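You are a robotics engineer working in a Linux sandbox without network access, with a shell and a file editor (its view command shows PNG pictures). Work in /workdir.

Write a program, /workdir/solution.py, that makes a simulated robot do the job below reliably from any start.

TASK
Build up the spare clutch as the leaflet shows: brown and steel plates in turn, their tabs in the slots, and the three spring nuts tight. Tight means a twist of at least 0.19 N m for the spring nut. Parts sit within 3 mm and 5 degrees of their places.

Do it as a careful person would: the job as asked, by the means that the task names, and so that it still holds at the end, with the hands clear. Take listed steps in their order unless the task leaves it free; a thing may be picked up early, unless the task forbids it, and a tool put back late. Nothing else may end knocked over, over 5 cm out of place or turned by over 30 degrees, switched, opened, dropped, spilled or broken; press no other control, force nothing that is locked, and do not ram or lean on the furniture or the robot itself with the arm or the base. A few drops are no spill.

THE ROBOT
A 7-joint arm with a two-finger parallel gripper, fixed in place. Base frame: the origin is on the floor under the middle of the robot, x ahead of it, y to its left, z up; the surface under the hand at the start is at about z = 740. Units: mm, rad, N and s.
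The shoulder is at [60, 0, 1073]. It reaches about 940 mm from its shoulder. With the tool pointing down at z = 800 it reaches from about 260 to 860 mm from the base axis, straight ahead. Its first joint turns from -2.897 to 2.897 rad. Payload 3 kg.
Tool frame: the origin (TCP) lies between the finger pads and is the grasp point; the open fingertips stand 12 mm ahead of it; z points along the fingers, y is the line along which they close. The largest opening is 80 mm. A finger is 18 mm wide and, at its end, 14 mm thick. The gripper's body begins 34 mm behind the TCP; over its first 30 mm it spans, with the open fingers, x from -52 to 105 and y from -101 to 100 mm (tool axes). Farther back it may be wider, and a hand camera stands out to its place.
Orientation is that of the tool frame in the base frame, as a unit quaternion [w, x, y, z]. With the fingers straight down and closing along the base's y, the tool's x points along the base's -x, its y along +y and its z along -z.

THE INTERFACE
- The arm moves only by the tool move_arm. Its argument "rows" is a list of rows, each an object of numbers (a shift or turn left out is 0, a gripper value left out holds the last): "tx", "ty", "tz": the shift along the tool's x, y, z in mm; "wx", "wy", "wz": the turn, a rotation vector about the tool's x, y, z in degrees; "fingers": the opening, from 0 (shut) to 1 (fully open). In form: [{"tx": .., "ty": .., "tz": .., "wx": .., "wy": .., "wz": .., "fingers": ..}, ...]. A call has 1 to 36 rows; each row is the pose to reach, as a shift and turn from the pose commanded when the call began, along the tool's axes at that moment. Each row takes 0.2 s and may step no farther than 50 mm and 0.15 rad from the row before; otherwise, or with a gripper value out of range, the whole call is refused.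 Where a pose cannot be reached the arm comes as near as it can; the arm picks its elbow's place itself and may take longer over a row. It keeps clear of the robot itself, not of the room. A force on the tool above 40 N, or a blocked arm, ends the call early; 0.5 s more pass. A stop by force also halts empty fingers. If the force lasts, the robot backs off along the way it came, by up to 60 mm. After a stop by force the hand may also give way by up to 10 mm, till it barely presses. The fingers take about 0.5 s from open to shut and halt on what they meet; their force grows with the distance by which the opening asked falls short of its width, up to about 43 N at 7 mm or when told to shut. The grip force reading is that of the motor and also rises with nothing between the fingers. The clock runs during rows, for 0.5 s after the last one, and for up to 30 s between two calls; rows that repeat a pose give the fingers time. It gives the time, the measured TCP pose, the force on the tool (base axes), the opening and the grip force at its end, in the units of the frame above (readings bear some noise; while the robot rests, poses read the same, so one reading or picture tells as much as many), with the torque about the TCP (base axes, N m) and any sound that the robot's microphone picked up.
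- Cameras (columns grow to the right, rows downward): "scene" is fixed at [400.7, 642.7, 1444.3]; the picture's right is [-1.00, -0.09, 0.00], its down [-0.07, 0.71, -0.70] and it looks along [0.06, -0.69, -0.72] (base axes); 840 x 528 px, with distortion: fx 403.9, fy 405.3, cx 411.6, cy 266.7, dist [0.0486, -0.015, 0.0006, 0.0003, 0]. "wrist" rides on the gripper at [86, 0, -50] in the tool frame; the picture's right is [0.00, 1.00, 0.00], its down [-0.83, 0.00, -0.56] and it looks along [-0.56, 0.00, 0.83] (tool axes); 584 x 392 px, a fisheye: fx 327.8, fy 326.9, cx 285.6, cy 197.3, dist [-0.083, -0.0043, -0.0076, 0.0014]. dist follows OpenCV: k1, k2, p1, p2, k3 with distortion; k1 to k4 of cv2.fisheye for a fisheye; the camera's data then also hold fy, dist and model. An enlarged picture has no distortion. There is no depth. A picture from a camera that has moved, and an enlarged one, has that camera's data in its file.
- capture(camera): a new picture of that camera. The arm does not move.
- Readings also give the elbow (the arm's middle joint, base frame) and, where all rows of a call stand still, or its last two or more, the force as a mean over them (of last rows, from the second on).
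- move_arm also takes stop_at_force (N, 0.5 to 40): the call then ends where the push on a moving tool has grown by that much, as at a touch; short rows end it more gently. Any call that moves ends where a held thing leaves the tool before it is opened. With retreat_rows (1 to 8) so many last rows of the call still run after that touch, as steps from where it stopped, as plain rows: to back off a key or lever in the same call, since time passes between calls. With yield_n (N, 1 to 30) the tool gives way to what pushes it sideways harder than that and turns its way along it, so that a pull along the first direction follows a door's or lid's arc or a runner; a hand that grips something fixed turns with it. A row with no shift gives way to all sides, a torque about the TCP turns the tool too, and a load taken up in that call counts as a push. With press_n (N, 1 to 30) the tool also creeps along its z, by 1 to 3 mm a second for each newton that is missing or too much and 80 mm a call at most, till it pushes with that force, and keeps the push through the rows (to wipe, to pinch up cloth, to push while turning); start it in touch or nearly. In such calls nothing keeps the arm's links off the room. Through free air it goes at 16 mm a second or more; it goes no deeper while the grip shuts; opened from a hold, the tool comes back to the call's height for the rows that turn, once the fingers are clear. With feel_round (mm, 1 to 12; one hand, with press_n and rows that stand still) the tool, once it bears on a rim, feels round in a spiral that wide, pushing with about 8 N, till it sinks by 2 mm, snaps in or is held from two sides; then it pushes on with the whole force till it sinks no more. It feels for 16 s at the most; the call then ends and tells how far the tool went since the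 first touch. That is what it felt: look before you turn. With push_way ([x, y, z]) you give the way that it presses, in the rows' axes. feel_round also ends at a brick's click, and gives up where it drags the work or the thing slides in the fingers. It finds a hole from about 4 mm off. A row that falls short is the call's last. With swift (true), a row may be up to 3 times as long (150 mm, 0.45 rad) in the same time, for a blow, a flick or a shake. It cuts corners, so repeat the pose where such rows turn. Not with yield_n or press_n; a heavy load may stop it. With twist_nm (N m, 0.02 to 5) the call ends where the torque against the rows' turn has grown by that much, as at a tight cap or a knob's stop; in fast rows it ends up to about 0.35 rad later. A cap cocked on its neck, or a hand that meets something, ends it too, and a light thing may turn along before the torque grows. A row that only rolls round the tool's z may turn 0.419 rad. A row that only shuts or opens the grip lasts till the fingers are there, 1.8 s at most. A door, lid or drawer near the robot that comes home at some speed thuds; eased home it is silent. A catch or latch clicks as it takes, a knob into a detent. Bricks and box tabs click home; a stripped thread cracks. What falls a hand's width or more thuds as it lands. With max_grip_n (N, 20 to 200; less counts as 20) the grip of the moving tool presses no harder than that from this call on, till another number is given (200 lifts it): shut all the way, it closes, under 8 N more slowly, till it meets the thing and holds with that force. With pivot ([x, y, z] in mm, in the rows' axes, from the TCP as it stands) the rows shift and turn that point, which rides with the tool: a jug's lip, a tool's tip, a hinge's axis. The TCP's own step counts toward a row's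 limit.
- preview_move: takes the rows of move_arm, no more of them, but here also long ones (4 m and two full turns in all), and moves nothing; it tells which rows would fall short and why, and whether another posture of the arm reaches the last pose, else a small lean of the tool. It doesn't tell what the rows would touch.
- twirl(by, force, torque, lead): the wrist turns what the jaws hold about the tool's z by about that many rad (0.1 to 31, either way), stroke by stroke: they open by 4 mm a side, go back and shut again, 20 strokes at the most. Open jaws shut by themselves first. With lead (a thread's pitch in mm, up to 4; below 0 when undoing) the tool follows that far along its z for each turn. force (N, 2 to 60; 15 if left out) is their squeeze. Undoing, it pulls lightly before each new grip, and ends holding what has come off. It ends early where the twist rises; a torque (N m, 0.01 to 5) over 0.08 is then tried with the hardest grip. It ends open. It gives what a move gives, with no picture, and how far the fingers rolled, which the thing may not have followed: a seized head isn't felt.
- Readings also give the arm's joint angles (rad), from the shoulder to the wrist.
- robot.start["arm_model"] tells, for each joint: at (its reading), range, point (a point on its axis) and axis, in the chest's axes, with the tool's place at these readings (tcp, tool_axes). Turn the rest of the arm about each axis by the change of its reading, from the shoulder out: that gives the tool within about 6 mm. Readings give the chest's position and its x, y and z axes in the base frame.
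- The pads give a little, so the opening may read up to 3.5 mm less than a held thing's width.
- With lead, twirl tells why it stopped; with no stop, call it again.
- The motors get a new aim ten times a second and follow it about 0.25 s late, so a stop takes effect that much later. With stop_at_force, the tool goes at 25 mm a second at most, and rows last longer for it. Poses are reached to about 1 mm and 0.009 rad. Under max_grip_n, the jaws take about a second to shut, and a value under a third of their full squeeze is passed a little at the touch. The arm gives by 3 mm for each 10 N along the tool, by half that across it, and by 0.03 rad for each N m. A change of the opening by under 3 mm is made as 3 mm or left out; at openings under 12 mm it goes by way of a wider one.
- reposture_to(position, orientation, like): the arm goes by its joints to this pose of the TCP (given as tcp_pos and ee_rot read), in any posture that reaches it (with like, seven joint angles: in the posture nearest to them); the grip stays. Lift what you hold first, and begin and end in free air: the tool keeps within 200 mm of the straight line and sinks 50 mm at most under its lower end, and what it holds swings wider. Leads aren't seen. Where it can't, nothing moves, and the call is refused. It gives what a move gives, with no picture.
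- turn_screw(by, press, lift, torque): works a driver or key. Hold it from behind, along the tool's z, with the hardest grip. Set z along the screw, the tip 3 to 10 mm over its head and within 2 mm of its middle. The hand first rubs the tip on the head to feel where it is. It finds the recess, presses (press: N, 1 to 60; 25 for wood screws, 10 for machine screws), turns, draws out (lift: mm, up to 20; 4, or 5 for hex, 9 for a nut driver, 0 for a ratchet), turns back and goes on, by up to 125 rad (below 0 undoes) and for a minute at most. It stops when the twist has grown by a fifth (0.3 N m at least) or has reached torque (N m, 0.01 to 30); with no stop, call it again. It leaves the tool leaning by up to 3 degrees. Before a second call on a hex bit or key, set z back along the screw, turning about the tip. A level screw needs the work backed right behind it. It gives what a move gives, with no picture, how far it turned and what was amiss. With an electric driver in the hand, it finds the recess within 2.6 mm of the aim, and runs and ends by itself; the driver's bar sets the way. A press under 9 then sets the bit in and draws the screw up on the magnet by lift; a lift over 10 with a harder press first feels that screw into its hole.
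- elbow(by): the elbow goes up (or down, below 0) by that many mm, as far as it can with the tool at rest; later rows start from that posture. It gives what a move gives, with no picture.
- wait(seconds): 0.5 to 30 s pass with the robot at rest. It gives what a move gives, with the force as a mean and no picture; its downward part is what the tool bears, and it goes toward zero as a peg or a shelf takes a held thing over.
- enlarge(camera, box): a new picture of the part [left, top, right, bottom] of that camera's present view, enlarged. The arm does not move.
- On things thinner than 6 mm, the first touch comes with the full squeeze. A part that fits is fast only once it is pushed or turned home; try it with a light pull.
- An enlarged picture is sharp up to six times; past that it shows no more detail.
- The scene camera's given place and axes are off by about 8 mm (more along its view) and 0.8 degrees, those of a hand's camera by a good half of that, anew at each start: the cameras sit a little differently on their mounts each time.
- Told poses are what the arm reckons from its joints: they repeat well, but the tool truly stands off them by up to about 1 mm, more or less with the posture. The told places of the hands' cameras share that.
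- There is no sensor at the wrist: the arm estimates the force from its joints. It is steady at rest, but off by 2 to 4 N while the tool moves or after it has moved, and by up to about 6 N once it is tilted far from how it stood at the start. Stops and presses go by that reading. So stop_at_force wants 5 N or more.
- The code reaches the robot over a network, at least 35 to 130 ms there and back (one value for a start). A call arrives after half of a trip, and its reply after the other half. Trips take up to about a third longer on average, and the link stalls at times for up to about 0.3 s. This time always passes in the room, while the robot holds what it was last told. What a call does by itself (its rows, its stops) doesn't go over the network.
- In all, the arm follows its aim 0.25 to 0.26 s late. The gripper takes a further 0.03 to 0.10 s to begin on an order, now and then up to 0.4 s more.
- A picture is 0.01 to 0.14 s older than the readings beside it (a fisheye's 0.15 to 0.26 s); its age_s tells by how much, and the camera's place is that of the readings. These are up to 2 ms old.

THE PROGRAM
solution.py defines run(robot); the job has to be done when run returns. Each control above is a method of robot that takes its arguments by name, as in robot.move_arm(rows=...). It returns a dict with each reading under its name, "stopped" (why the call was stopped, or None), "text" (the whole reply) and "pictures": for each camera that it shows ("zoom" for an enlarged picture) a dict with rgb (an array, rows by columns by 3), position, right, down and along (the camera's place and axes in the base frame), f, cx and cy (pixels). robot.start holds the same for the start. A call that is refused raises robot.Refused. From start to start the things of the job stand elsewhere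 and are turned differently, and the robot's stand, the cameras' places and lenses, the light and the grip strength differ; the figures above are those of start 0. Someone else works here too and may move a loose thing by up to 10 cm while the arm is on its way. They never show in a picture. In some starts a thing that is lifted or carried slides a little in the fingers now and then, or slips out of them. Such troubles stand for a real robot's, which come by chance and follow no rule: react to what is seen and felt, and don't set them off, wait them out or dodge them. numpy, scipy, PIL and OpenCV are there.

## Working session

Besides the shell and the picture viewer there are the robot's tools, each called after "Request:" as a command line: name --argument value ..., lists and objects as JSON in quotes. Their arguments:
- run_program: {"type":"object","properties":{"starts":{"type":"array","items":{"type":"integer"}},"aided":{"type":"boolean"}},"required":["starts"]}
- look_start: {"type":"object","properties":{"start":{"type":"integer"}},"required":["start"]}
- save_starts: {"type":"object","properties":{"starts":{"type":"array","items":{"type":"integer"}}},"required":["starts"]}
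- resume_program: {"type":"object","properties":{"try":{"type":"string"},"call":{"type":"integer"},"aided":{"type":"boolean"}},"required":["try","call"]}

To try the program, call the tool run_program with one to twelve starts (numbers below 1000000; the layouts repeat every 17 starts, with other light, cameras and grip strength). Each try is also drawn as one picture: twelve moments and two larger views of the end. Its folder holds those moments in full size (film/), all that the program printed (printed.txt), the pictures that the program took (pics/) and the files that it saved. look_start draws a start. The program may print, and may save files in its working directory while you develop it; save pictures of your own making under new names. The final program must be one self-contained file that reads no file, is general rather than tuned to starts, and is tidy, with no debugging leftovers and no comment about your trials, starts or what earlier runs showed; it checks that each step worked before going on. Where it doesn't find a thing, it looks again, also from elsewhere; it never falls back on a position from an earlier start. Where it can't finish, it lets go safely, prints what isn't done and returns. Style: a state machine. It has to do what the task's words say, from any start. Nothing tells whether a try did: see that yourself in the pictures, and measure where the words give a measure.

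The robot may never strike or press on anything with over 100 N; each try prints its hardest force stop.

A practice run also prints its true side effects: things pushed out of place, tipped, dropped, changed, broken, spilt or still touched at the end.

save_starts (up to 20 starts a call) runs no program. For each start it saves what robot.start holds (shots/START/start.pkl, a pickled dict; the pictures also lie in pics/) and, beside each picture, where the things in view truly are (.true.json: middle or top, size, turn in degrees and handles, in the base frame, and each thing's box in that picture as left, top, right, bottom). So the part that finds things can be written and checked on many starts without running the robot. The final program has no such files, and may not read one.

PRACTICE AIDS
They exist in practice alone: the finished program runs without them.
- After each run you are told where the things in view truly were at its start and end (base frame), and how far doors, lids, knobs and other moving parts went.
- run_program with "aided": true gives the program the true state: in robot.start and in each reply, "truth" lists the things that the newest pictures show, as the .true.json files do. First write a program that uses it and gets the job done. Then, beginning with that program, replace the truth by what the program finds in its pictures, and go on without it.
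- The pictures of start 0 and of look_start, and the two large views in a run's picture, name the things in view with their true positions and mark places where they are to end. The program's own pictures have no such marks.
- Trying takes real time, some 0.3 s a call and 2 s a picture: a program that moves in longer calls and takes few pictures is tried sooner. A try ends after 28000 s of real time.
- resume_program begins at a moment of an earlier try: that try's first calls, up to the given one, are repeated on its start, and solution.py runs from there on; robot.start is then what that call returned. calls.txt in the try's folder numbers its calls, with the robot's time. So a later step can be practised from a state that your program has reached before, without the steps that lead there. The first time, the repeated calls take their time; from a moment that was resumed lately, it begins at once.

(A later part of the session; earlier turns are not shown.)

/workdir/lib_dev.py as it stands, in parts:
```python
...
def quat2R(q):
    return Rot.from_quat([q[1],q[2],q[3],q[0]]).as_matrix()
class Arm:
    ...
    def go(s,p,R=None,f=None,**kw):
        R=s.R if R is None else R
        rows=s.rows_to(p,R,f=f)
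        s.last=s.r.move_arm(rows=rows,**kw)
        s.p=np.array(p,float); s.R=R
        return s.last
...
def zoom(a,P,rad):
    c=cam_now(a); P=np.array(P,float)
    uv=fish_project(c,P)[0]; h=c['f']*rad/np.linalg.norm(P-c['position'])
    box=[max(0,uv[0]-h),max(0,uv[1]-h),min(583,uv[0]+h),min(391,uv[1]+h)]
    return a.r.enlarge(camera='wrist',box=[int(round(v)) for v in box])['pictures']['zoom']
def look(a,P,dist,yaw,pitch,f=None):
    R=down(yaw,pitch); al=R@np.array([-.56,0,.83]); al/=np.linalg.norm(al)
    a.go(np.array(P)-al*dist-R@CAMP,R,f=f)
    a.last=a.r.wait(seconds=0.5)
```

View /workdir/tmp/m1.png

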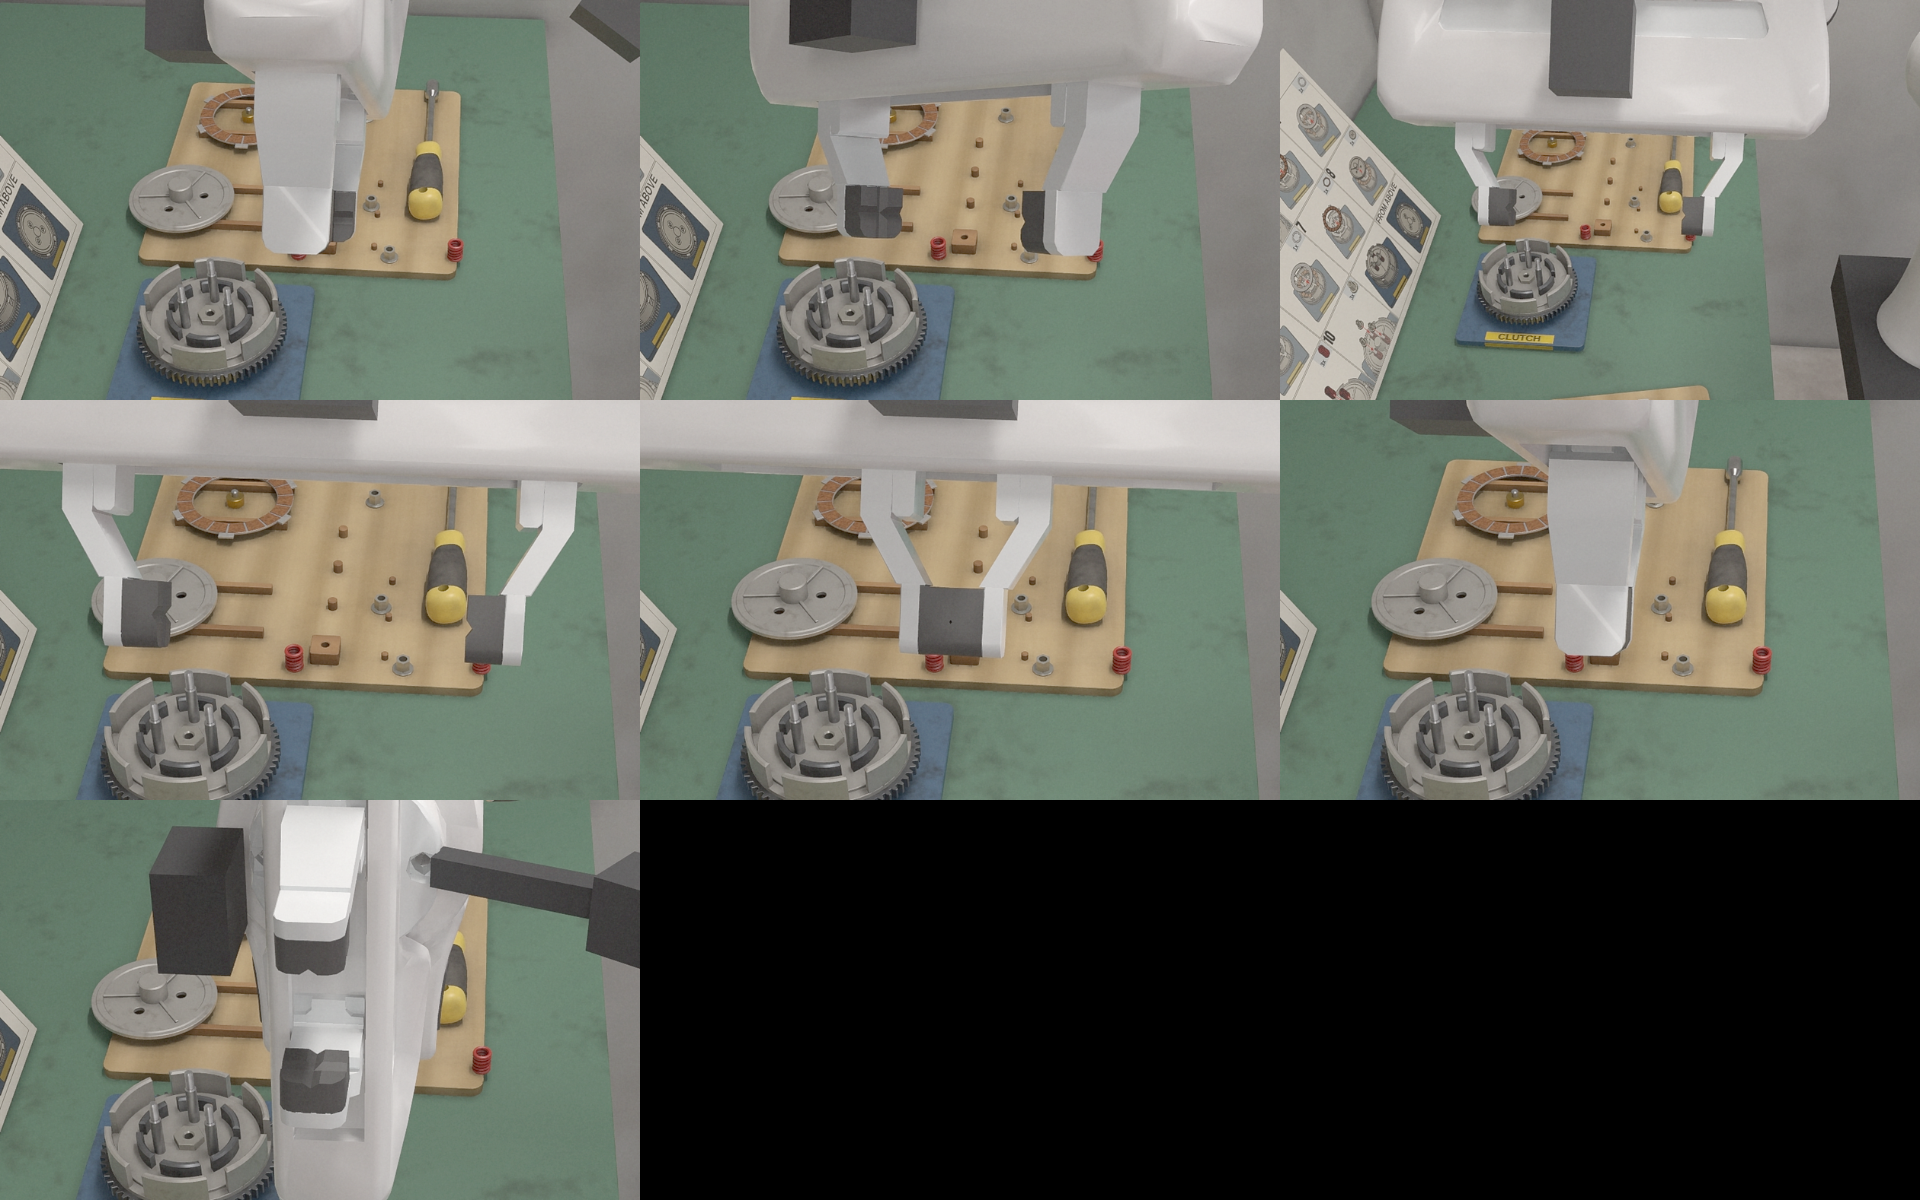

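View /workdir/tmp/m.png

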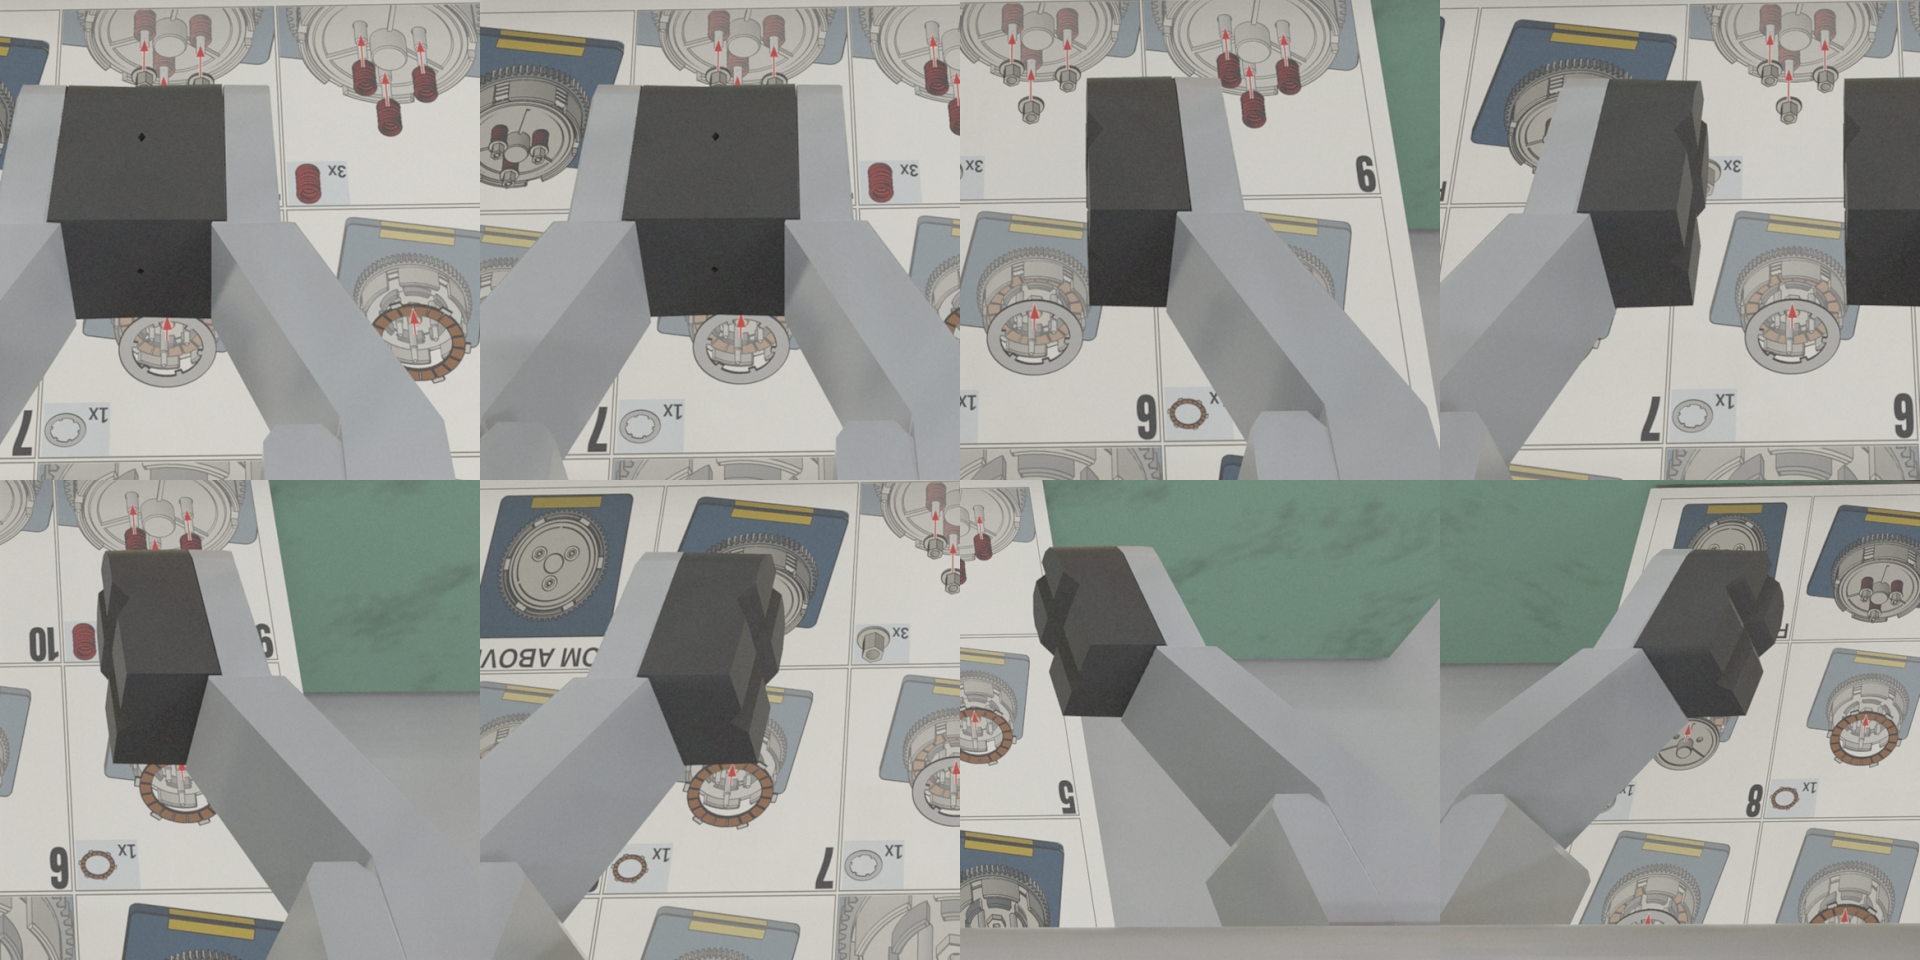

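```bash
cd /workdir; python3 - <<'EOF'
import pickle,numpy as np
from lib_dev import *
np.set_printoptions(precision=4,suppress=True,linewidth=200)
for s in range(17):
    d=pickle.load(open(f'shots/{s}/start.pkl','rb'))
    w=d['pictures']['wrist']; am=d['arm_model']
    R=np.array(am['tool_axes']).T; ch=np.array(d['chest axes']).T
    t=ch@np.array(am['tcp'])+d['chest position']; R=ch@R
    print(s,(R.T@(w['position']-t)).round(1),(t-d['tcp_pos']).round(1),R.T@w['along'],R.T@w['right'],w['f'],w['fy'],w['cx'],w['cy'],w['dist'],d['chest position'],w['age_s'])
EOF
```

```text
0 [ 87.   -0.1 -50.8] [0.  0.3 0.1] [-0.5635 -0.0011  0.8261] [0.001  1.     0.0022] 327.8 326.9 285.6 197.3 [-0.083  -0.0043 -0.0076  0.0014] [0.0, 0.1, 1073.0] 0.237
1 [ 87.1  -0.9 -51. ] [ 0.1 -0.1  0. ] [-0.562   0.0008  0.8272] [ 0.001   1.     -0.0003] 327.8 326.9 285.6 197.3 [-0.083  -0.0043 -0.0076  0.0014] [-0.1, -0.1, 1073.1] 0.201
2 [ 86.2  -0.9 -51. ] [ 0.1 -0.1 -0.1] [-0.563  -0.0001  0.8265] [0.0007 1.     0.0006] 327.8 326.9 285.6 197.3 [-0.083  -0.0043 -0.0076  0.0014] [-0.0, -0.0, 1073.0] 0.179
3 [ 85.6   1.2 -50.9] [0.2 0.1 0.1] [-0.5631  0.002   0.8264] [ 0.0009  1.     -0.0018] 327.8 326.9 285.6 197.3 [-0.083  -0.0043 -0.0076  0.0014] [0.1, -0.1, 1073.1] 0.185
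4 [ 86.1  -1.6 -51.2] [-0.1 -0.   0.1] [-0.5613 -0.0007  0.8277] [0.0003 1.     0.0011] 327.8 326.9 285.6 197.3 [-0.083  -0.0043 -0.0076  0.0014] [-0.1, 0.1, 1072.9] 0.239
5 [ 87.3  -0.2 -51. ] [-0.2  0.   0. ] [-0.5634  0.001   0.8263] [0.0024 1.     0.0003] 327.8 326.9 285.6 197.3 [-0.083  -0.0043 -0.0076  0.0014] [-0.1, -0.0, 1073.0] 0.183
6 [ 87.2  -0.3 -51.1] [ 0.1  0.1 -0.2] [-0.5635  0.0001  0.8261] [-0.0001  1.     -0.0002] 327.8 326.9 285.6 197.3 [-0.083  -0.0043 -0.0076  0.0014] [0.1, -0.0, 1072.8] 0.158
7 [ 85.9  -1.2 -50.9] [0.  0.  0.2] [-0.5636 -0.0003  0.8261] [-0.0018  1.     -0.001 ] 327.8 326.9 285.6 197.3 [-0.083  -0.0043 -0.0076  0.0014] [0.1, 0.1, 1073.0] 0.208
8 [ 86.9   1.  -50.9] [0.1 0.  0. ] [-0.562  -0.0004  0.8271] [-0.0004  1.      0.0003] 327.8 326.9 285.6 197.3 [-0.083  -0.0043 -0.0076  0.0014] [0.1, -0.0, 1073.0] 0.236
9 [ 86.7   1.1 -51.1] [-0.1  0.2 -0.1] [-0.5615 -0.0007  0.8275] [-0.0011  1.      0.0001] 327.8 326.9 285.6 197.3 [-0.083  -0.0043 -0.0076  0.0014] [-0.0, 0.0, 1073.0] 0.232
10 [ 87.1   0.7 -50.9] [ 0.   0.3 -0.2] [-0.5614  0.0002  0.8275] [ 0.0004  1.     -0.0001] 327.8 326.9 285.6 197.3 [-0.083  -0.0043 -0.0076  0.0014] [-0.0, 0.2, 1072.8] 0.221
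11 [ 87.6   0.5 -50.9] [-0.1 -0.1  0.2] [-0.5614  0.0008  0.8275] [ 0.0013  1.     -0.0002] 327.8 326.9 285.6 197.3 [-0.083  -0.0043 -0.0076  0.0014] [-0.1, -0.0, 1073.1] 0.222
12 [ 87.1   0.9 -50.8] [0.1 0.  0.3] [-0.5621  0.001   0.8271] [ 0.0007  1.     -0.0007] 327.8 326.9 285.6 197.3 [-0.083  -0.0043 -0.0076  0.0014] [-0.0, -0.1, 1073.1] 0.195
13 [ 84.9  -0.4 -51. ] [-0.2 -0.1  0. ] [-0.5634 -0.0007  0.8263] [-0.0002  1.      0.0007] 327.8 326.9 285.6 197.3 [-0.083  -0.0043 -0.0076  0.0014] [-0.1, -0.1, 1073.0] 0.192
14 [ 86.9  -0.  -51.1] [ 0.1 -0.3  0. ] [-0.5615  0.0005  0.8274] [-0.0001  1.     -0.0007] 327.8 326.9 285.6 197.3 [-0.083  -0.0043 -0.0076  0.0014] [-0.1, -0.1, 1073.0] 0.177
15 [ 85.1   0.8 -50.9] [-0.1  0.1  0.3] [-0.5609  0.0005  0.8278] [ 0.0003  1.     -0.0004] 327.8 326.9 285.6 197.3 [-0.083  -0.0043 -0.0076  0.0014] [0.0, -0.0, 1073.2] 0.2
16 [ 85.5  -0.8 -50.6] [0.1 0.1 0.2] [-0.5635  0.0003  0.8262] [0.0008 1.     0.0002] 327.8 326.9 285.6 197.3 [-0.083  -0.0043 -0.0076  0.0014] [0.1, 0.1, 1073.1] 0.223
```

```bash
cd /workdir; cat >> lib_dev.py <<'EOF'
class Log:
    def __init__(s,robot):
        s._r=robot; s.start=robot.start; s.Refused=robot.Refused; s.L=[]
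    def __getattr__(s,n):
        f=getattr(s._r,n)
        def g(**kw):
            r=f(**kw); s.L.append((n,kw,r)); return r
        return g
    def save(s):
        pickle.dump((s.start,s.L),open('log.pkl','wb'))
EOF
cat lib_dev.py > solution.py; cat >> solution.py <<'EOF'
def run(robot):
    robot=Log(robot)
    a=Arm(robot)
    B=[t for t in robot.start['truth'] if t['name']=='clutch basket'][0]['centre']; B=np.array([B[0],B[1],795.])
    y0=np.degrees(np.arctan2(B[1],B[0]))
    for yaw,pitch,d in [(0,0,200),(-50,0,200),(-100,0,200),(-50,20,200),(0,33,200),(0,-20,200),(50,0,200),(100,0,200),(50,20,200),(0,0,240),(0,0,165),(0,15,170)]:
        look(a,B,d,y0+yaw,pitch); zoom(a,B,68)
    for off in ([0,50,30],[0,-50,30],[40,0,30],[-60,0,30]):
        look(a,B+off,180,y0,0); zoom(a,B,68)
    a.go(a.p+[-50,0,60])
    for f in (0,0.2,0.5,0.75,1):
        a.go(a.p,f=f); a.last=robot.wait(seconds=1); print(a.last['finger_gap'])
        zoom(a,a.p+a.R@[0,f*40+4,0],18)
        zoom(a,a.p+a.R@[0,-f*40-4,0],18)
    robot.save()
EOF
```

```text
(no output)
```

Request:
run_program --starts '[0,4]' --aided true

```text
start 0: the program ran to its end; ended at 63 s after 69 calls; force stops 0; side effects: none; picture: runs/007_start0/film.png
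truly, at the start (base frame, mm): clutch basket middle [573.0, -10.0, 785.0], turned -180.0 degrees; brown friction plate middle [405.0, 203.0, 758.0], turned -79.0 degrees; steel clutch plate middle [376.0, 347.0, 758.0], turned -79.0 degrees; brown friction plate middle [520.0, 375.0, 758.0], turned -79.0 degrees; steel clutch plate middle [548.0, 232.0, 758.0], turned -79.0 degrees; brown friction plate middle [590.0, -343.0, 758.0], turned -90.0 degrees; clutch pusher middle [591.0, -349.0, 756.0], turned -95.0 degrees; pressure plate middle [636.0, -199.0, 767.0], turned 97.0 degrees; red clutch spring middle [367.0, -141.0, 758.0], turned 73.0 degrees; red clutch spring middle [513.0, -133.0, 758.0], turned -79.0 degrees; red clutch spring middle [523.0, -428.0, 749.0], turned 24.0 degrees; spring nut middle [428.0, -136.0, 754.0], turned -56.0 degrees; spring nut middle [466.0, -359.0, 754.0], turned 66.0 degrees; spring nut middle [450.0, -210.0, 754.0], turned 104.0 degrees; clutch plate board middle [462.0, 289.0, 748.0], turned -79.0 degrees
truly, at the end (base frame, mm): clutch basket middle [573.0, -10.0, 785.0], turned -180.0 degrees; brown friction plate middle [405.0, 203.0, 758.0], turned -79.0 degrees; steel clutch plate middle [376.0, 347.0, 758.0], turned -79.0 degrees; brown friction plate middle [520.0, 375.0, 758.0], turned -79.0 degrees; steel clutch plate middle [548.0, 232.0, 758.0], turned -79.0 degrees; brown friction plate middle [590.0, -343.0, 758.0], turned -90.0 degrees; clutch pusher middle [591.0, -349.0, 756.0], turned -95.0 degrees; pressure plate middle [636.0, -199.0, 767.0], turned 97.0 degrees; red clutch spring middle [367.0, -141.0, 758.0], turned 73.0 degrees; red clutch spring middle [513.0, -133.0, 758.0], turned -79.0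 degrees; red clutch spring middle [523.0, -428.0, 749.0], turned 24.0 degrees; spring nut middle [428.0, -136.0, 754.0], turned -56.0 degrees; spring nut middle [466.0, -359.0, 754.0], turned 66.0 degrees; spring nut middle [450.0, -210.0, 754.0], turned 104.0 degrees; clutch spring board middle [515.0, -268.0, 750.0], turned -90.0 degrees; yellow nut driver middle [397.0, -303.0, 764.0], turned -90.0 degrees
0.0
16.0
40.0
60.2
80.0

start 4: the program ran to its end; ended at 61 s after 69 calls; force stops 0; side effects: none; picture: runs/007_start4/film.png
truly, at the start (base frame, mm): clutch basket middle [505.0, 526.0, 785.0], turned -136.0 degrees; brown friction plate middle [318.0, 600.0, 758.0], turned -42.0 degrees; steel clutch plate middle [210.0, 698.0, 758.0], turned -42.0 degrees; brown friction plate middle [308.0, 806.0, 758.0], turned -42.0 degrees; steel clutch plate middle [416.0, 708.0, 758.0], turned -42.0 degrees; brown friction plate middle [790.0, 262.0, 758.0], turned -53.0 degrees; clutch pusher middle [794.0, 274.0, 756.0], turned -111.0 degrees; pressure plate middle [702.0, 380.0, 767.0], turned -53.0 degrees; red clutch spring middle [749.0, 164.0, 758.0], turned -94.0 degrees; red clutch spring middle [503.0, 306.0, 758.0], turned 165.0 degrees; red clutch spring middle [712.0, 525.0, 749.0], turned -54.0 degrees; spring nut middle [681.0, 191.0, 754.0], turned -58.0 degrees; spring nut middle [581.0, 328.0, 754.0], turned -33.0 degrees; spring nut middle [631.0, 326.0, 754.0], turned -2.0 degrees; yellow nut driver middle [612.0, 178.0, 764.0], turned -53.0 degrees; clutch spring board middle [685.0, 277.0, 750.0], turned -53.0 degrees
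truly, at the end (base frame, mm): clutch basket middle [505.0, 526.0, 785.0], turned -136.0 degrees; brown friction plate middle [318.0, 600.0, 758.0], turned -42.0 degrees; steel clutch plate middle [210.0, 698.0, 758.0], turned -42.0 degrees; brown friction plate middle [308.0, 806.0, 758.0], turned -42.0 degrees; steel clutch plate middle [416.0, 708.0, 758.0], turned -42.0 degrees; brown friction plate middle [790.0, 262.0, 758.0], turned -53.0 degrees; clutch pusher middle [794.0, 274.0, 756.0], turned -111.0 degrees; pressure plate middle [702.0, 380.0, 767.0], turned -53.0 degrees; red clutch spring middle [749.0, 164.0, 758.0], turned -94.0 degrees; red clutch spring middle [503.0, 306.0, 758.0], turned 165.0 degrees; red clutch spring middle [712.0, 525.0, 749.0], turned -54.0 degrees; spring nut middle [681.0, 191.0, 754.0], turned -58.0 degrees; spring nut middle [581.0, 328.0, 754.0], turned -33.0 degrees; spring nut middle [631.0, 326.0, 754.0], turned -2.0 degrees; clutch plate board middle [313.0, 703.0, 748.0], turned -42.0 degrees; clutch leaflet middle [706.0, 726.0, 873.0], turned -42.0 degrees
0.0
15.9
40.0
60.0
80.0
```

```bash
cd /workdir; ls runs/*; 
```

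```text
runs/002_start0:
calls.txt
film
film.png
pics
printed.txt
solution.py

runs/003_start8:
pics

runs/004_start0:
calls.txt
film
film.png
pics
printed.txt
solution.py

runs/005_start0:
calls.txt
film
film.png
pics
printed.txt
solution.py

runs/006_start0:
calls.txt
film
film.png
pics
printed.txt
solution.py

runs/007_start0:
calls.txt
film
film.png
log.pkl
pics
printed.txt
solution.py

runs/007_start4:
calls.txt
film
film.png
log.pkl
pics
printed.txt
solution.py
```

```bash
cd /workdir; python3 - <<'EOF'
import pickle,numpy as np
from lib_dev import *
np.set_printoptions(precision=4,suppress=True,linewidth=200)
for s in (0,4):
    st,L=pickle.load(open(f'runs/007_start{s}/log.pkl','rb'))
    for n,kw,r in L:
        if n!='enlarge': last=r; 
        if n=='move_arm': mv=r
        if n=='enlarge':
            w=r['pictures']['zoom']; R=quat2R(last['ee_rot']); t=np.array(last['tcp_pos'])
            print((R.T@(w['position']-t)).round(1),R.T@w['along'],R.T@w['right'],w['f'],(t-mv['tcp_pos']).round(1),np.round(last['joint angles'],2), w['rgb'].shape)
    print(r.keys(), last.keys())
EOF
```

```text
[ 87.4   0.2 -51.2] [-0.5631  0.0002  0.8264] [0.0025 1.     0.0015] 773.4 [-0.4  0.3  0.2] [ 0.36  0.09 -0.38  2.44  0.05  0.62 -0.04] (584, 584, 3)
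[ 87.2  -0.9 -50.7] [-0.5651  0.0009  0.825 ] [0.002  1.     0.0004] 778.5 [0.  0.  0.1] [ 0.43  0.11 -0.4   2.4   0.07  0.64  0.86] (584, 584, 3)
[ 86.1  -0.9 -50.8] [-0.5641  0.0017  0.8257] [-0.0004  1.     -0.0022] 778.5 [-0.2  0.2  0.2] [ 0.49  0.18 -0.45  2.33  0.12  0.66  1.71] (584, 584, 3)
[ 87.1  -0.7 -50.6] [-0.564  -0.0001  0.8258] [0.0011 1.     0.0008] 778.5 [-0.1  0.  -0.2] [ 0.26  0.3  -0.39  2.1   0.4   1.06  0.52] (584, 584, 3)
[ 87.4  -0.1 -50.1] [-0.5635 -0.0023  0.8261] [-0.0002  1.      0.0027] 776.7 [ 0.3  0.3 -0.3] [ 0.2   0.58 -0.26  1.66  0.12  1.5  -0.08] (584, 584, 3)
[ 87.1   0.3 -51. ] [-0.5642  0.0001  0.8257] [0.0027 1.     0.0016] 777.6 [ 0.3 -0.2  0. ] [ 0.28  0.   -0.3   2.78 -0.01  0.02  0.  ] (584, 584, 3)
[ 86.7   0.9 -51. ] [-0.5609 -0.0012  0.8278] [0.001  1.     0.0022] 773.9 [ 0.2 -0.3  0. ] [ 0.23  0.11 -0.29  2.4   0.05  0.63 -0.95] (584, 584, 3)
[ 85.8   1.1 -50.6] [-0.5601 -0.0013  0.8284] [0.0003 1.     0.0017] 775.3 [-0.2  0.1 -0.2] [ 0.14  0.16 -0.21  2.33  0.05  0.66 -1.83] (584, 584, 3)
[ 86.8   1.1 -50.8] [-0.5606 -0.0027  0.8281] [-0.0002  1.      0.0032] 778.5 [-0.1  0.  -0.1] [ 0.4   0.29 -0.34  2.12 -0.18  1.   -0.68] (584, 584, 3)
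[ 87.3   0.4 -51. ] [-0.5636 -0.001   0.826 ] [0.0003 1.     0.0014] 961.8 [0.2 0.1 0. ] [ 0.38 -0.05 -0.39  2.49 -0.04  0.7   0.02] (584, 584, 3)
[ 87.1  -0.  -50.8] [-0.5639 -0.0011  0.8258] [0.0007 1.     0.0019] 608.8 [-0.5  0.   0. ] [ 0.36  0.21 -0.37  2.38  0.13  0.57 -0.1 ] (584, 584, 3)
[ 87.4   0.5 -50.5] [-0.564  -0.0026  0.8258] [0.     1.     0.0032] 630.8 [-0.1 -0.1 -0.1] [ 0.32  0.36 -0.35  2.09  0.14  0.98 -0.11] (584, 584, 3)
[ 87.2  -0.1 -50.8] [-0.563  -0.0016  0.8264] [0.0004 1.     0.002 ] 727.8 [0.1 0.  0.1] [ 0.42  0.09 -0.34  2.39  0.06  0.67  0.06] (584, 584, 3)
[ 87.    0.1 -51. ] [-0.5635 -0.001   0.8261] [0.0004 1.     0.0014] 729.5 [0.  0.5 0.4] [ 0.3   0.1  -0.42  2.38  0.06  0.67 -0.15] (584, 584, 3)
[ 87.3   0.1 -50.7] [-0.5636 -0.0012  0.826 ] [0.0003 1.     0.0015] 633.3 [-0.1  0.1  0. ] [ 0.34  0.19 -0.36  2.26  0.1   0.71 -0.08] (584, 584, 3)
[ 87.3   0.5 -51. ] [-0.5636 -0.0009  0.8261] [0.0004 1.     0.0012] 926.4 [ 0.1  0.  -0.1] [ 0.35 -0.08 -0.37  2.59 -0.05  0.62  0.03] (584, 584, 3)
[ 87.2   0.2 -51. ] [-0.5629 -0.0011  0.8266] [0.001  1.     0.0021] 1279.0 [0. 0. 0.] [ 0.35 -0.39 -0.38  2.69 -0.2   0.82  0.14] (584, 584, 3)
[ 87.2   0.2 -51. ] [-0.5629 -0.0011  0.8266] [0.001  1.     0.0021] 1269.1 [0. 0. 0.] [ 0.35 -0.39 -0.38  2.69 -0.2   0.82  0.14] (584, 584, 3)
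[ 87.2   0.2 -51. ] [-0.5629 -0.0011  0.8266] [0.001  1.     0.0021] 1232.0 [0. 0. 0.] [ 0.35 -0.39 -0.38  2.69 -0.2   0.82  0.14] (584, 584, 3)
[ 87.2   0.2 -51. ] [-0.5629 -0.0011  0.8266] [0.001  1.     0.0021] 1212.6 [0. 0. 0.] [ 0.35 -0.39 -0.38  2.69 -0.2   0.82  0.14] (584, 584, 3)
[ 87.2   0.2 -51. ] [-0.5629 -0.0011  0.8266] [0.001  1.     0.0021] 1133.7 [0. 0. 0.] [ 0.35 -0.39 -0.38  2.69 -0.2   0.82  0.14] (584, 584, 3)
[ 87.2   0.2 -51. ] [-0.5628 -0.0011  0.8266] [0.001  1.     0.0021] 1111.5 [0. 0. 0.] [ 0.35 -0.39 -0.38  2.69 -0.2   0.82  0.14] (584, 584, 3)
[ 87.2   0.2 -51. ] [-0.5628 -0.0011  0.8266] [0.001  1.     0.0021] 1057.6 [0. 0. 0.] [ 0.35 -0.39 -0.38  2.69 -0.2   0.82  0.14] (584, 584, 3)
[ 87.2   0.2 -51. ] [-0.5629 -0.0011  0.8266] [0.001  1.     0.0021] 1049.9 [0. 0. 0.] [ 0.35 -0.39 -0.38  2.69 -0.2   0.82  0.14] (584, 584, 3)
[ 87.2   0.2 -51. ] [-0.5629 -0.0011  0.8266] [0.001  1.     0.0021] 1012.5 [0. 0. 0.] [ 0.35 -0.39 -0.38  2.69 -0.2   0.82  0.14] (584, 584, 3)
[ 87.2   0.2 -51. ] [-0.5629 -0.0011  0.8266] [0.001  1.     0.0021] 1004.7 [0. 0. 0.] [ 0.35 -0.39 -0.38  2.69 -0.2   0.82  0.14] (584, 584, 3)
dict_keys(['stopped', 'text', '3.06 times; it has an f, cx and cy of its own', 'truth', 'pictures']) dict_keys(['stopped', 'text', 'time', 'tcp_pos', 'ee_rot', 'force', 'mean force', 'torque', 'finger_gap', 'grasp_force', 'joint angles', 'elbow', 'chest position', 'chest axes', 'truth', 'pictures'])
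[ 87.4  -0.7 -51.1] [-0.5605 -0.0011  0.8282] [-0.0014  1.      0.0004] 772.1 [0.1 0.5 0. ] [ 0.71  0.53  0.18  1.75 -0.12  0.87  0.14] (584, 584, 3)
[ 86.2  -1.3 -51.1] [-0.5618 -0.0024  0.8273] [-0.0013  1.      0.002 ] 777.1 [-0.4  0.3  0.3] [ 0.86  0.56  0.04  1.7  -0.03  0.88  0.98] (584, 584, 3)
[ 84.7  -1.  -51.1] [-0.5623 -0.0023  0.8271] [-0.001   1.      0.0022] 777.1 [0. 0. 0.] [ 0.99  0.62 -0.1   1.6   0.08  0.93  1.8 ] (584, 584, 3)
[ 86.3  -1.4 -51.1] [-0.561  -0.0026  0.8278] [-0.      1.      0.0031] 777.1 [ 0.1 -0.2 -0.2] [0.68 0.78 0.15 1.29 0.17 1.31 0.8 ] (584, 584, 3)
[ 86.9  -1.4 -50.5] [-0.5605 -0.0013  0.8281] [-0.0001  0.9999  0.0014] 773.0 [-0.1 -0.2 -0.1] [0.75 1.22 0.18 0.51 0.02 1.84 0.49] (584, 584, 3)
[ 86.2  -1.7 -51.3] [-0.5611  0.001   0.8278] [0.0022 1.     0.0004] 786.0 [ 0.4 -0.1  0.1] [ 1.1   0.4  -0.19  2.15 -0.75  0.28  1.25] (584, 584, 3)
[ 87.7  -0.2 -51.1] [-0.5606  0.0004  0.8281] [-0.0004  1.     -0.0008] 775.3 [0.8 0.1 0. ] [ 0.6   0.48  0.3   1.88 -0.32  0.72 -0.14] (584, 584, 3)
[ 87.6   0.6 -50.9] [-0.562   0.0012  0.827 ] [ 0.0007  1.     -0.0009] 762.6 [-0.5  0.4  0. ] [ 0.46  0.55  0.44  1.8  -0.43  0.78 -0.98] (584, 584, 3)
[ 87.4  -0.2 -50.2] [-0.561   0.001   0.8278] [ 0.0002  1.0001 -0.0011] 778.5 [-0.1  0.1 -0.1] [ 0.77  0.78  0.25  1.29 -0.36  1.36 -0.13] (584, 584, 3)
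[ 86.6  -1.4 -51.2] [-0.5609  0.0006  0.8279] [-0.0001  0.9999 -0.0008] 966.8 [0.  0.2 0.1] [ 0.77  0.38  0.18  1.95 -0.22  0.75  0.72] (584, 584, 3)
[ 86.4  -1.3 -51. ] [-0.561   0.0008  0.8278] [-0.     1.    -0.001] 616.8 [0. 0. 0.] [ 0.76  0.58  0.15  1.79 -0.24  0.71  0.7 ] (584, 584, 3)
[ 86.8  -1.3 -51.4] [-0.5599  0.0007  0.8286] [0.0022 1.     0.0008] 632.7 [0.1 0.  0. ] [ 0.7   0.73  0.22  1.46 -0.1   1.1   0.55] (584, 584, 3)
[ 86.6  -1.6 -51.3] [-0.5614  0.0007  0.8275] [ 0.0009  0.9999 -0.0002] 619.2 [ 0.1 -0.1  0.3] [ 0.79  0.61  0.16  1.6  -0.23  0.86  0.7 ] (584, 584, 3)
[ 86.7  -1.3 -51.5] [-0.56    0.      0.8284] [0.0008 1.     0.0005] 859.9 [0.1 0.  0.1] [ 0.73  0.36  0.17  2.03 -0.22  0.68  0.68] (584, 584, 3)
[ 86.6  -1.6 -51.5] [-0.56   -0.0005  0.8284] [0.0005 1.     0.0008] 661.2 [-0.1  0.2 -0.1] [ 0.71  0.5   0.16  1.79 -0.22  0.78  0.63] (584, 584, 3)
[ 86.6  -1.4 -51.1] [-0.5601 -0.0002  0.8284] [0.0007 0.9999 0.0008] 867.4 [-0.4  0.4  0. ] [ 0.83  0.46  0.18  1.87 -0.25  0.75  0.81] (584, 584, 3)
[ 86.8  -1.1 -50.9] [-0.5603 -0.0016  0.8283] [-0.0008  1.      0.0013] 817.0 [ 0.   0.  -0.1] [ 0.89  0.36  0.22  1.87 -0.23  0.86  0.87] (584, 584, 3)
[ 86.8  -1.1 -50.9] [-0.5603 -0.0016  0.8284] [-0.0008  1.      0.0013] 769.4 [ 0.   0.  -0.1] [ 0.89  0.36  0.22  1.87 -0.23  0.86  0.87] (584, 584, 3)
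[ 86.8  -1.1 -50.9] [-0.5603 -0.0016  0.8283] [-0.0008  1.      0.0013] 859.4 [0. 0. 0.] [ 0.89  0.36  0.22  1.87 -0.23  0.86  0.87] (584, 584, 3)
[ 86.8  -1.1 -50.9] [-0.5603 -0.0016  0.8283] [-0.0008  1.      0.0013] 729.0 [0. 0. 0.] [ 0.89  0.36  0.22  1.87 -0.23  0.86  0.87] (584, 584, 3)
[ 86.8  -1.1 -50.9] [-0.5603 -0.0016  0.8284] [-0.0008  1.      0.0013] 929.0 [0. 0. 0.] [ 0.89  0.36  0.22  1.87 -0.23  0.86  0.87] (584, 584, 3)
[ 86.8  -1.1 -50.9] [-0.5603 -0.0016  0.8284] [-0.0008  1.      0.0013] 665.9 [0. 0. 0.] [ 0.89  0.36  0.22  1.87 -0.23  0.86  0.87] (584, 584, 3)
[ 86.8  -1.1 -50.9] [-0.5603 -0.0016  0.8283] [-0.0008  1.      0.0013] 978.4 [0. 0. 0.] [ 0.89  0.36  0.22  1.87 -0.23  0.86  0.87] (584, 584, 3)
[ 86.8  -1.1 -50.9] [-0.5603 -0.0016  0.8283] [-0.0008  1.      0.0013] 620.4 [0. 0. 0.] [ 0.89  0.36  0.22  1.87 -0.23  0.86  0.87] (584, 584, 3)
[ 86.8  -1.1 -50.9] [-0.5603 -0.0016  0.8283] [-0.0008  1.      0.0013] 997.8 [0. 0. 0.] [ 0.89  0.36  0.22  1.87 -0.23  0.86  0.87] (584, 584, 3)
[ 86.8  -1.1 -50.9] [-0.5603 -0.0016  0.8283] [-0.0008  1.      0.0013] 337.7 [0. 0. 0.] [ 0.89  0.36  0.22  1.87 -0.23  0.86  0.87] (584, 584, 3)
dict_keys(['stopped', 'text', '1.03 times; it has an f, cx and cy of its own', 'truth', 'pictures']) dict_keys(['stopped', 'text', 'time', 'tcp_pos', 'ee_rot', 'force', 'mean force', 'torque', 'finger_gap', 'grasp_force', 'joint angles', 'elbow', 'chest position', 'chest axes', 'truth', 'pictures'])
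```

```bash
cd /workdir; cat > ba.py <<'EOF'
import pickle,numpy as np,cv2,sys
from lib_dev import *
from scipy.optimize import least_squares
np.set_printoptions(precision=4,suppress=True,linewidth=200)
def load(path):
    st,L=pickle.load(open(path,'rb')); V=[]
    for n,kw,r in L:
        if 'tcp_pos' in r: last=r
        if n=='enlarge':
            w=dict(r['pictures']['zoom']); w['tR']=quat2R(last['ee_rot']); w['tp']=np.array(last['tcp_pos']); w['gap']=last['finger_gap']
            M=np.array([w['right'],w['down'],w['along']]).T; u,_,vt=np.linalg.svd(M); w['R']=u@vt; V.append(w)
    return V
def rays(w,uv): 
    d=np.c_[(uv[:,0]-w['cx'])/w['f'],(uv[:,1]-w['cy'])/w['f'],np.ones(len(uv))]; return d/np.linalg.norm(d,axis=1)[:,None]
def matches(V):
    sift=cv2.SIFT_create(contrastThreshold=0.01); F=[]
    for w in V:
        # rectify on plane z=750
        g=cv2.cvtColor(w['rgb'],cv2.COLOR_RGB2GRAY)
        c=w['R']@rays(w,np.array([[292,292.]]))[0]; c=w['position']+c*(760-w['position'][2])/c[2]
        K=np.array([[w['f'],0,w['cx']],[0,w['f'],w['cy']],[0,0,1]]); s=0.3
        A=np.array([[0,s,c[0]-400*s-w['position'][0]],[s,0,c[1]-400*s-w['position'][1]],[0,0,755-w['position'][2]]])
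        H=K@w['R'].T@A
        r=cv2.warpPerspective(g,H,(800,800),flags=cv2.INTER_LINEAR|cv2.WARP_INVERSE_MAP); m=cv2.erode(cv2.warpPerspective(g*0+255,H,(800,800),flags=cv2.WARP_INVERSE_MAP),np.ones((15,15)))
        k,d=sift.detectAndCompute(r,m); p=np.array([q.pt for q in k])-0.25
        F.append((cv2.perspectiveTransform(p[None],H)[0],d))
    M=[]
    for i in range(len(V)):
        for j in range(i):
            mm=cv2.BFMatcher().knnMatch(F[i][1],F[j][1],k=2)
            mm=[a for a,b in mm if a.distance<0.7*b.distance]
            if len(mm)>3: M.append((i,j,rays(V[i],F[i][0][[m.queryIdx for m in mm]]),rays(V[j],F[j][0][[m.trainIdx for m in mm]])))
    return M
def epi(P,M):
    out=[]
    for i,j,a,b in M:
        a=a@P[i][0].T; b=b@P[j][0].T; t=P[i][1]-P[j][1]; n=np.cross(a,b); out.append(n@t/np.maximum(np.linalg.norm(n,axis=1),0.05))
    return np.concatenate(out)
R0=np.array([[0,1,0],[-.8271,0,-.5621],[-.5621,0,.8271]]).T
if __name__=='__main__':
  for s in (0,4):
    V=load(f'runs/007_start{s}/log.pkl')[:16]; M=matches(V); print(sum(len(m[2]) for m in M))
    for mode in ('cam','tcp'):
        def poses(x):
            dR=Rot.from_rotvec(x[3:6]).as_matrix(); P=[]
            for w in V:
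                R,p=(w['R'],w['position']) if mode=='cam' else (w['tR']@R0,w['tp']+w['tR']@[86.1,0,-50.9])
                P.append((R@dR,p+R@R0.T@x[:3]))
            return P
        x=np.zeros(6)
        for sc in (3,1,0.3): x=least_squares(lambda x:epi(poses(x),M),x,loss='cauchy',f_scale=sc,x_scale=[1,1,1,.01,.01,.01]).x
        r=epi(poses(x),M); print(s,mode,x[:3],np.degrees(x[3:]),np.median(abs(r)),(abs(r)<0.5).mean())
EOF
python3 ba.py
```

```text
5987
0 cam [-111.739     0.0141  165.4498] [ 0.1267 -0.2866  0.2073] 4.525864498089807 0.3061633539335226
0 tcp [-111.6605    0.1673  166.1867] [0.1496 0.0567 0.1612] 4.343514157968939 0.28645398363120095
5632
4 cam [-4.4463 -0.1518 -0.121 ] [-0.1702 -0.1001  0.4038] 8.54212119298334 0.3254616477272727
4 tcp [-5.2277  0.2037  0.5865] [-0.1007 -0.0955  0.3044] 8.567040945097599 0.3112571022727273
```

```bash
cd /workdir; python3 - <<'EOF'
s=open('ba.py').read()
s=s.replace("def epi(P,M):","""def tri(P,m):
    i,j,a,b=m; a=a@P[i][0].T; b=b@P[j][0].T; t=P[j][1]-P[i][1]; c=(a*b).sum(1); ta=a@t; tb=b@t
    u=(ta-c*tb)/(1-c*c); v=(c*ta-tb)/(1-c*c); A=P[i][1]+a*u[:,None]; B=P[j][1]+b*v[:,None]; return (A+B)/2,np.linalg.norm(A-B,axis=1)
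def filt(P,M,tol):
    o=[]
    for m in M:
        X,e=tri(P,m); k=(e<tol)&(X[:,2]>715)&(X[:,2]<850)
        if k.sum()>3: o.append((m[0],m[1],m[2][k],m[3][k]))
    return o
def epi(P,M):""")
s=s.replace("M=matches(V); print","M=filt([(w['R'],w['position']) for w in V],matches(V),12); print")
s=s.replace("(abs(r)<0.5).mean())","(abs(r)<0.5).mean()); z=np.concatenate([tri(poses(x),m)[0][:,2] for m in filt(poses(x),M,0.5)]); h=np.histogram(z,np.arange(730,835,1.))[0]; print({730+i:int(c) for i,c in enumerate(h) if c>15})")
open('ba.py','w').write(s)
EOF
python3 ba.py
```

```text
2838
0 cam [-0.2487  6.5164 -2.7922] [ 0.1837 -0.1417  0.2161] 0.2734932148422701 0.6659619450317125
{751: 41, 752: 110, 753: 487, 754: 140, 755: 17, 777: 25, 778: 22, 779: 17, 780: 17, 784: 33, 785: 32, 786: 21, 787: 16, 788: 18, 791: 17, 794: 23, 795: 17, 796: 26, 797: 25, 798: 17, 799: 22, 800: 22, 801: 24, 802: 41, 803: 71, 804: 43, 805: 25}
0 tcp [ 0.1671  5.6979 -2.4101] [0.1259 0.124  0.2389] 0.2472003197231824 0.6874559548978154
{750: 29, 751: 179, 752: 465, 753: 151, 775: 19, 776: 20, 777: 16, 784: 29, 794: 22, 796: 19, 800: 19, 801: 36, 802: 61, 803: 29}
2681
4 cam [-4.3203 -0.1136 -0.1717] [-0.1872 -0.1066  0.405 ] 0.19797664454308597 0.6781051846325997
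{751: 31, 752: 483, 753: 632, 754: 51, 776: 23, 777: 29, 778: 17, 782: 21, 783: 17, 784: 21, 785: 24, 795: 31, 796: 19, 802: 43, 803: 28, 814: 18, 829: 18}
4 tcp [-5.1191  0.277   0.4733] [-0.1082 -0.1065  0.2928] 0.2988943113105906 0.6471465870943678
{749: 41, 750: 112, 751: 296, 752: 510, 753: 137, 754: 21, 775: 18, 776: 35, 782: 18, 783: 17, 784: 21, 785: 17, 793: 19, 794: 20, 800: 21, 801: 26, 802: 23}
```

```bash
cd /workdir; cat > geo.py <<'EOF'
import pickle,numpy as np,cv2,sys,json
from lib_dev import *
from ba import load,R0
np.set_printoptions(precision=3,suppress=True,linewidth=200)
def loadpic(f):
    j=json.load(open(f[:-3]+'json')); j['rgb']=cv2.imread(f)[:,:,::-1].copy(); j['position']=np.array(j['position'])
    M=np.array([j['right'],j['down'],j['along']]).T; u,_,vt=np.linalg.svd(M); j['R']=u@vt; return j
def corr(w,x):
    w=dict(w); w['position']=w['position']+w['R']@R0.T@x[:3]; w['R']=w['R']@Rot.from_rotvec(np.radians(x[3:])).as_matrix(); return w
def proj(w,P):
    q=(P-w['position'])@w['R']; return np.c_[w['cx']+w['f']*q[:,0]/q[:,2],w['cy']+w['f']*q[:,1]/q[:,2]]
def back(w,uv,z):
    uv=np.atleast_2d(np.array(uv,float)); d=np.c_[(uv[:,0]-w['cx'])/w['f'],(uv[:,1]-w['cy'])/w['f'],np.ones(len(uv))]@w['R'].T
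    return w['position']+d*((z-w['position'][2])/d[:,2])[:,None]
def tri(obs):
    A=np.zeros((3,3)); b=np.zeros(3)
    for w,uv in obs:
        d=back(w,uv,0)[0]-w['position']; d/=np.linalg.norm(d); M=np.eye(3)-np.outer(d,d); A+=M; b+=M@w['position']
    X=np.linalg.solve(A,b); return X,[float(np.linalg.norm(proj(w,X[None])[0]-uv).round(1)) for w,uv in obs]
X0=np.array([-0.2487,6.5164,-2.7922,0.1837,-0.1417,0.2161])
EOF
python3 - <<'EOF'
from geo import *
P=lambda n:corr(loadpic(f'runs/005_start0/pics/{n:03d}_zoom.png'),X0)
a,b,c,d,e,f,g,h=[P(n) for n in (3,4,8,9,12,13,17,18)]
o=lambda w,u,v:(w,np.array([u%584,v%584],float))
C=np.array([573,-10,0])
def T(name,*obs):
    X,r=tri(obs); X=X-C; print(name,X,'R',np.hypot(*X[:2]).round(2),'ang',np.degrees(np.arctan2(X[1],X[0])).round(1),r)
T('hole',o(b,826,282),o(d,245,843),o(f,1407,829),o(h,828,1429))
T('stud1',o(b,916,104),o(d,340,902),o(h,701,1495))
T('stud2',o(b,602,292),o(d,26,1051))
T('stud2 sh',o(b,622,288),o(d,44,962))
T('hexv',o(b,825,198),o(d,245,777))
T('hexv floor',o(b,825,198),o(d,245,748))
T('hub',o(b,866,12),o(d,285,626))
T('wall',o(a,246,119),o(c,1411,143))
T('wallfoot',o(a,253,140),o(c,1417,139))
for w,uv in ((b,(826-584,282)),(b,(793-584,282)),(b,(800-584,282)),(b,(752-584,282))): print(back(w,uv,784)-C)
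EOF
```

```text
hole [ -0.867  -0.469 790.27 ] R 0.99 ang -151.6 [2.0, 1.9, 0.7, 1.1]
stud1 [-20.07   10.533 831.411] R 22.67 ang 152.3 [2.4, 2.8, 1.1]
stud2 [ -0.407 -22.585 830.94 ] R 22.59 ang -91.0 [2.1, 2.1]
stud2 sh [ -0.572 -22.736 815.373] R 22.74 ang -91.4 [2.0, 2.0]
hexv [-11.417  -0.384 792.115] R 11.42 ang -178.1 [2.7, 2.8]
hexv floor [-11.633  -0.616 785.288] R 11.65 ang -177.0 [2.8, 2.9]
hub [-34.026   4.836 797.377] R 34.37 ang 171.9 [1.8, 1.9]
wall [-55.872  -8.637 801.634] R 56.54 ang -171.2 [1.6, 1.8]
wallfoot [-52.044  -7.737 786.927] R 52.62 ang -171.5 [0.5, 0.5]
[[ -0.751  -0.954 784.   ]]
[[ -0.77   -5.251 784.   ]]
[[ -0.766  -4.34  784.   ]]
[[ -0.794 -10.591 784.   ]]
```

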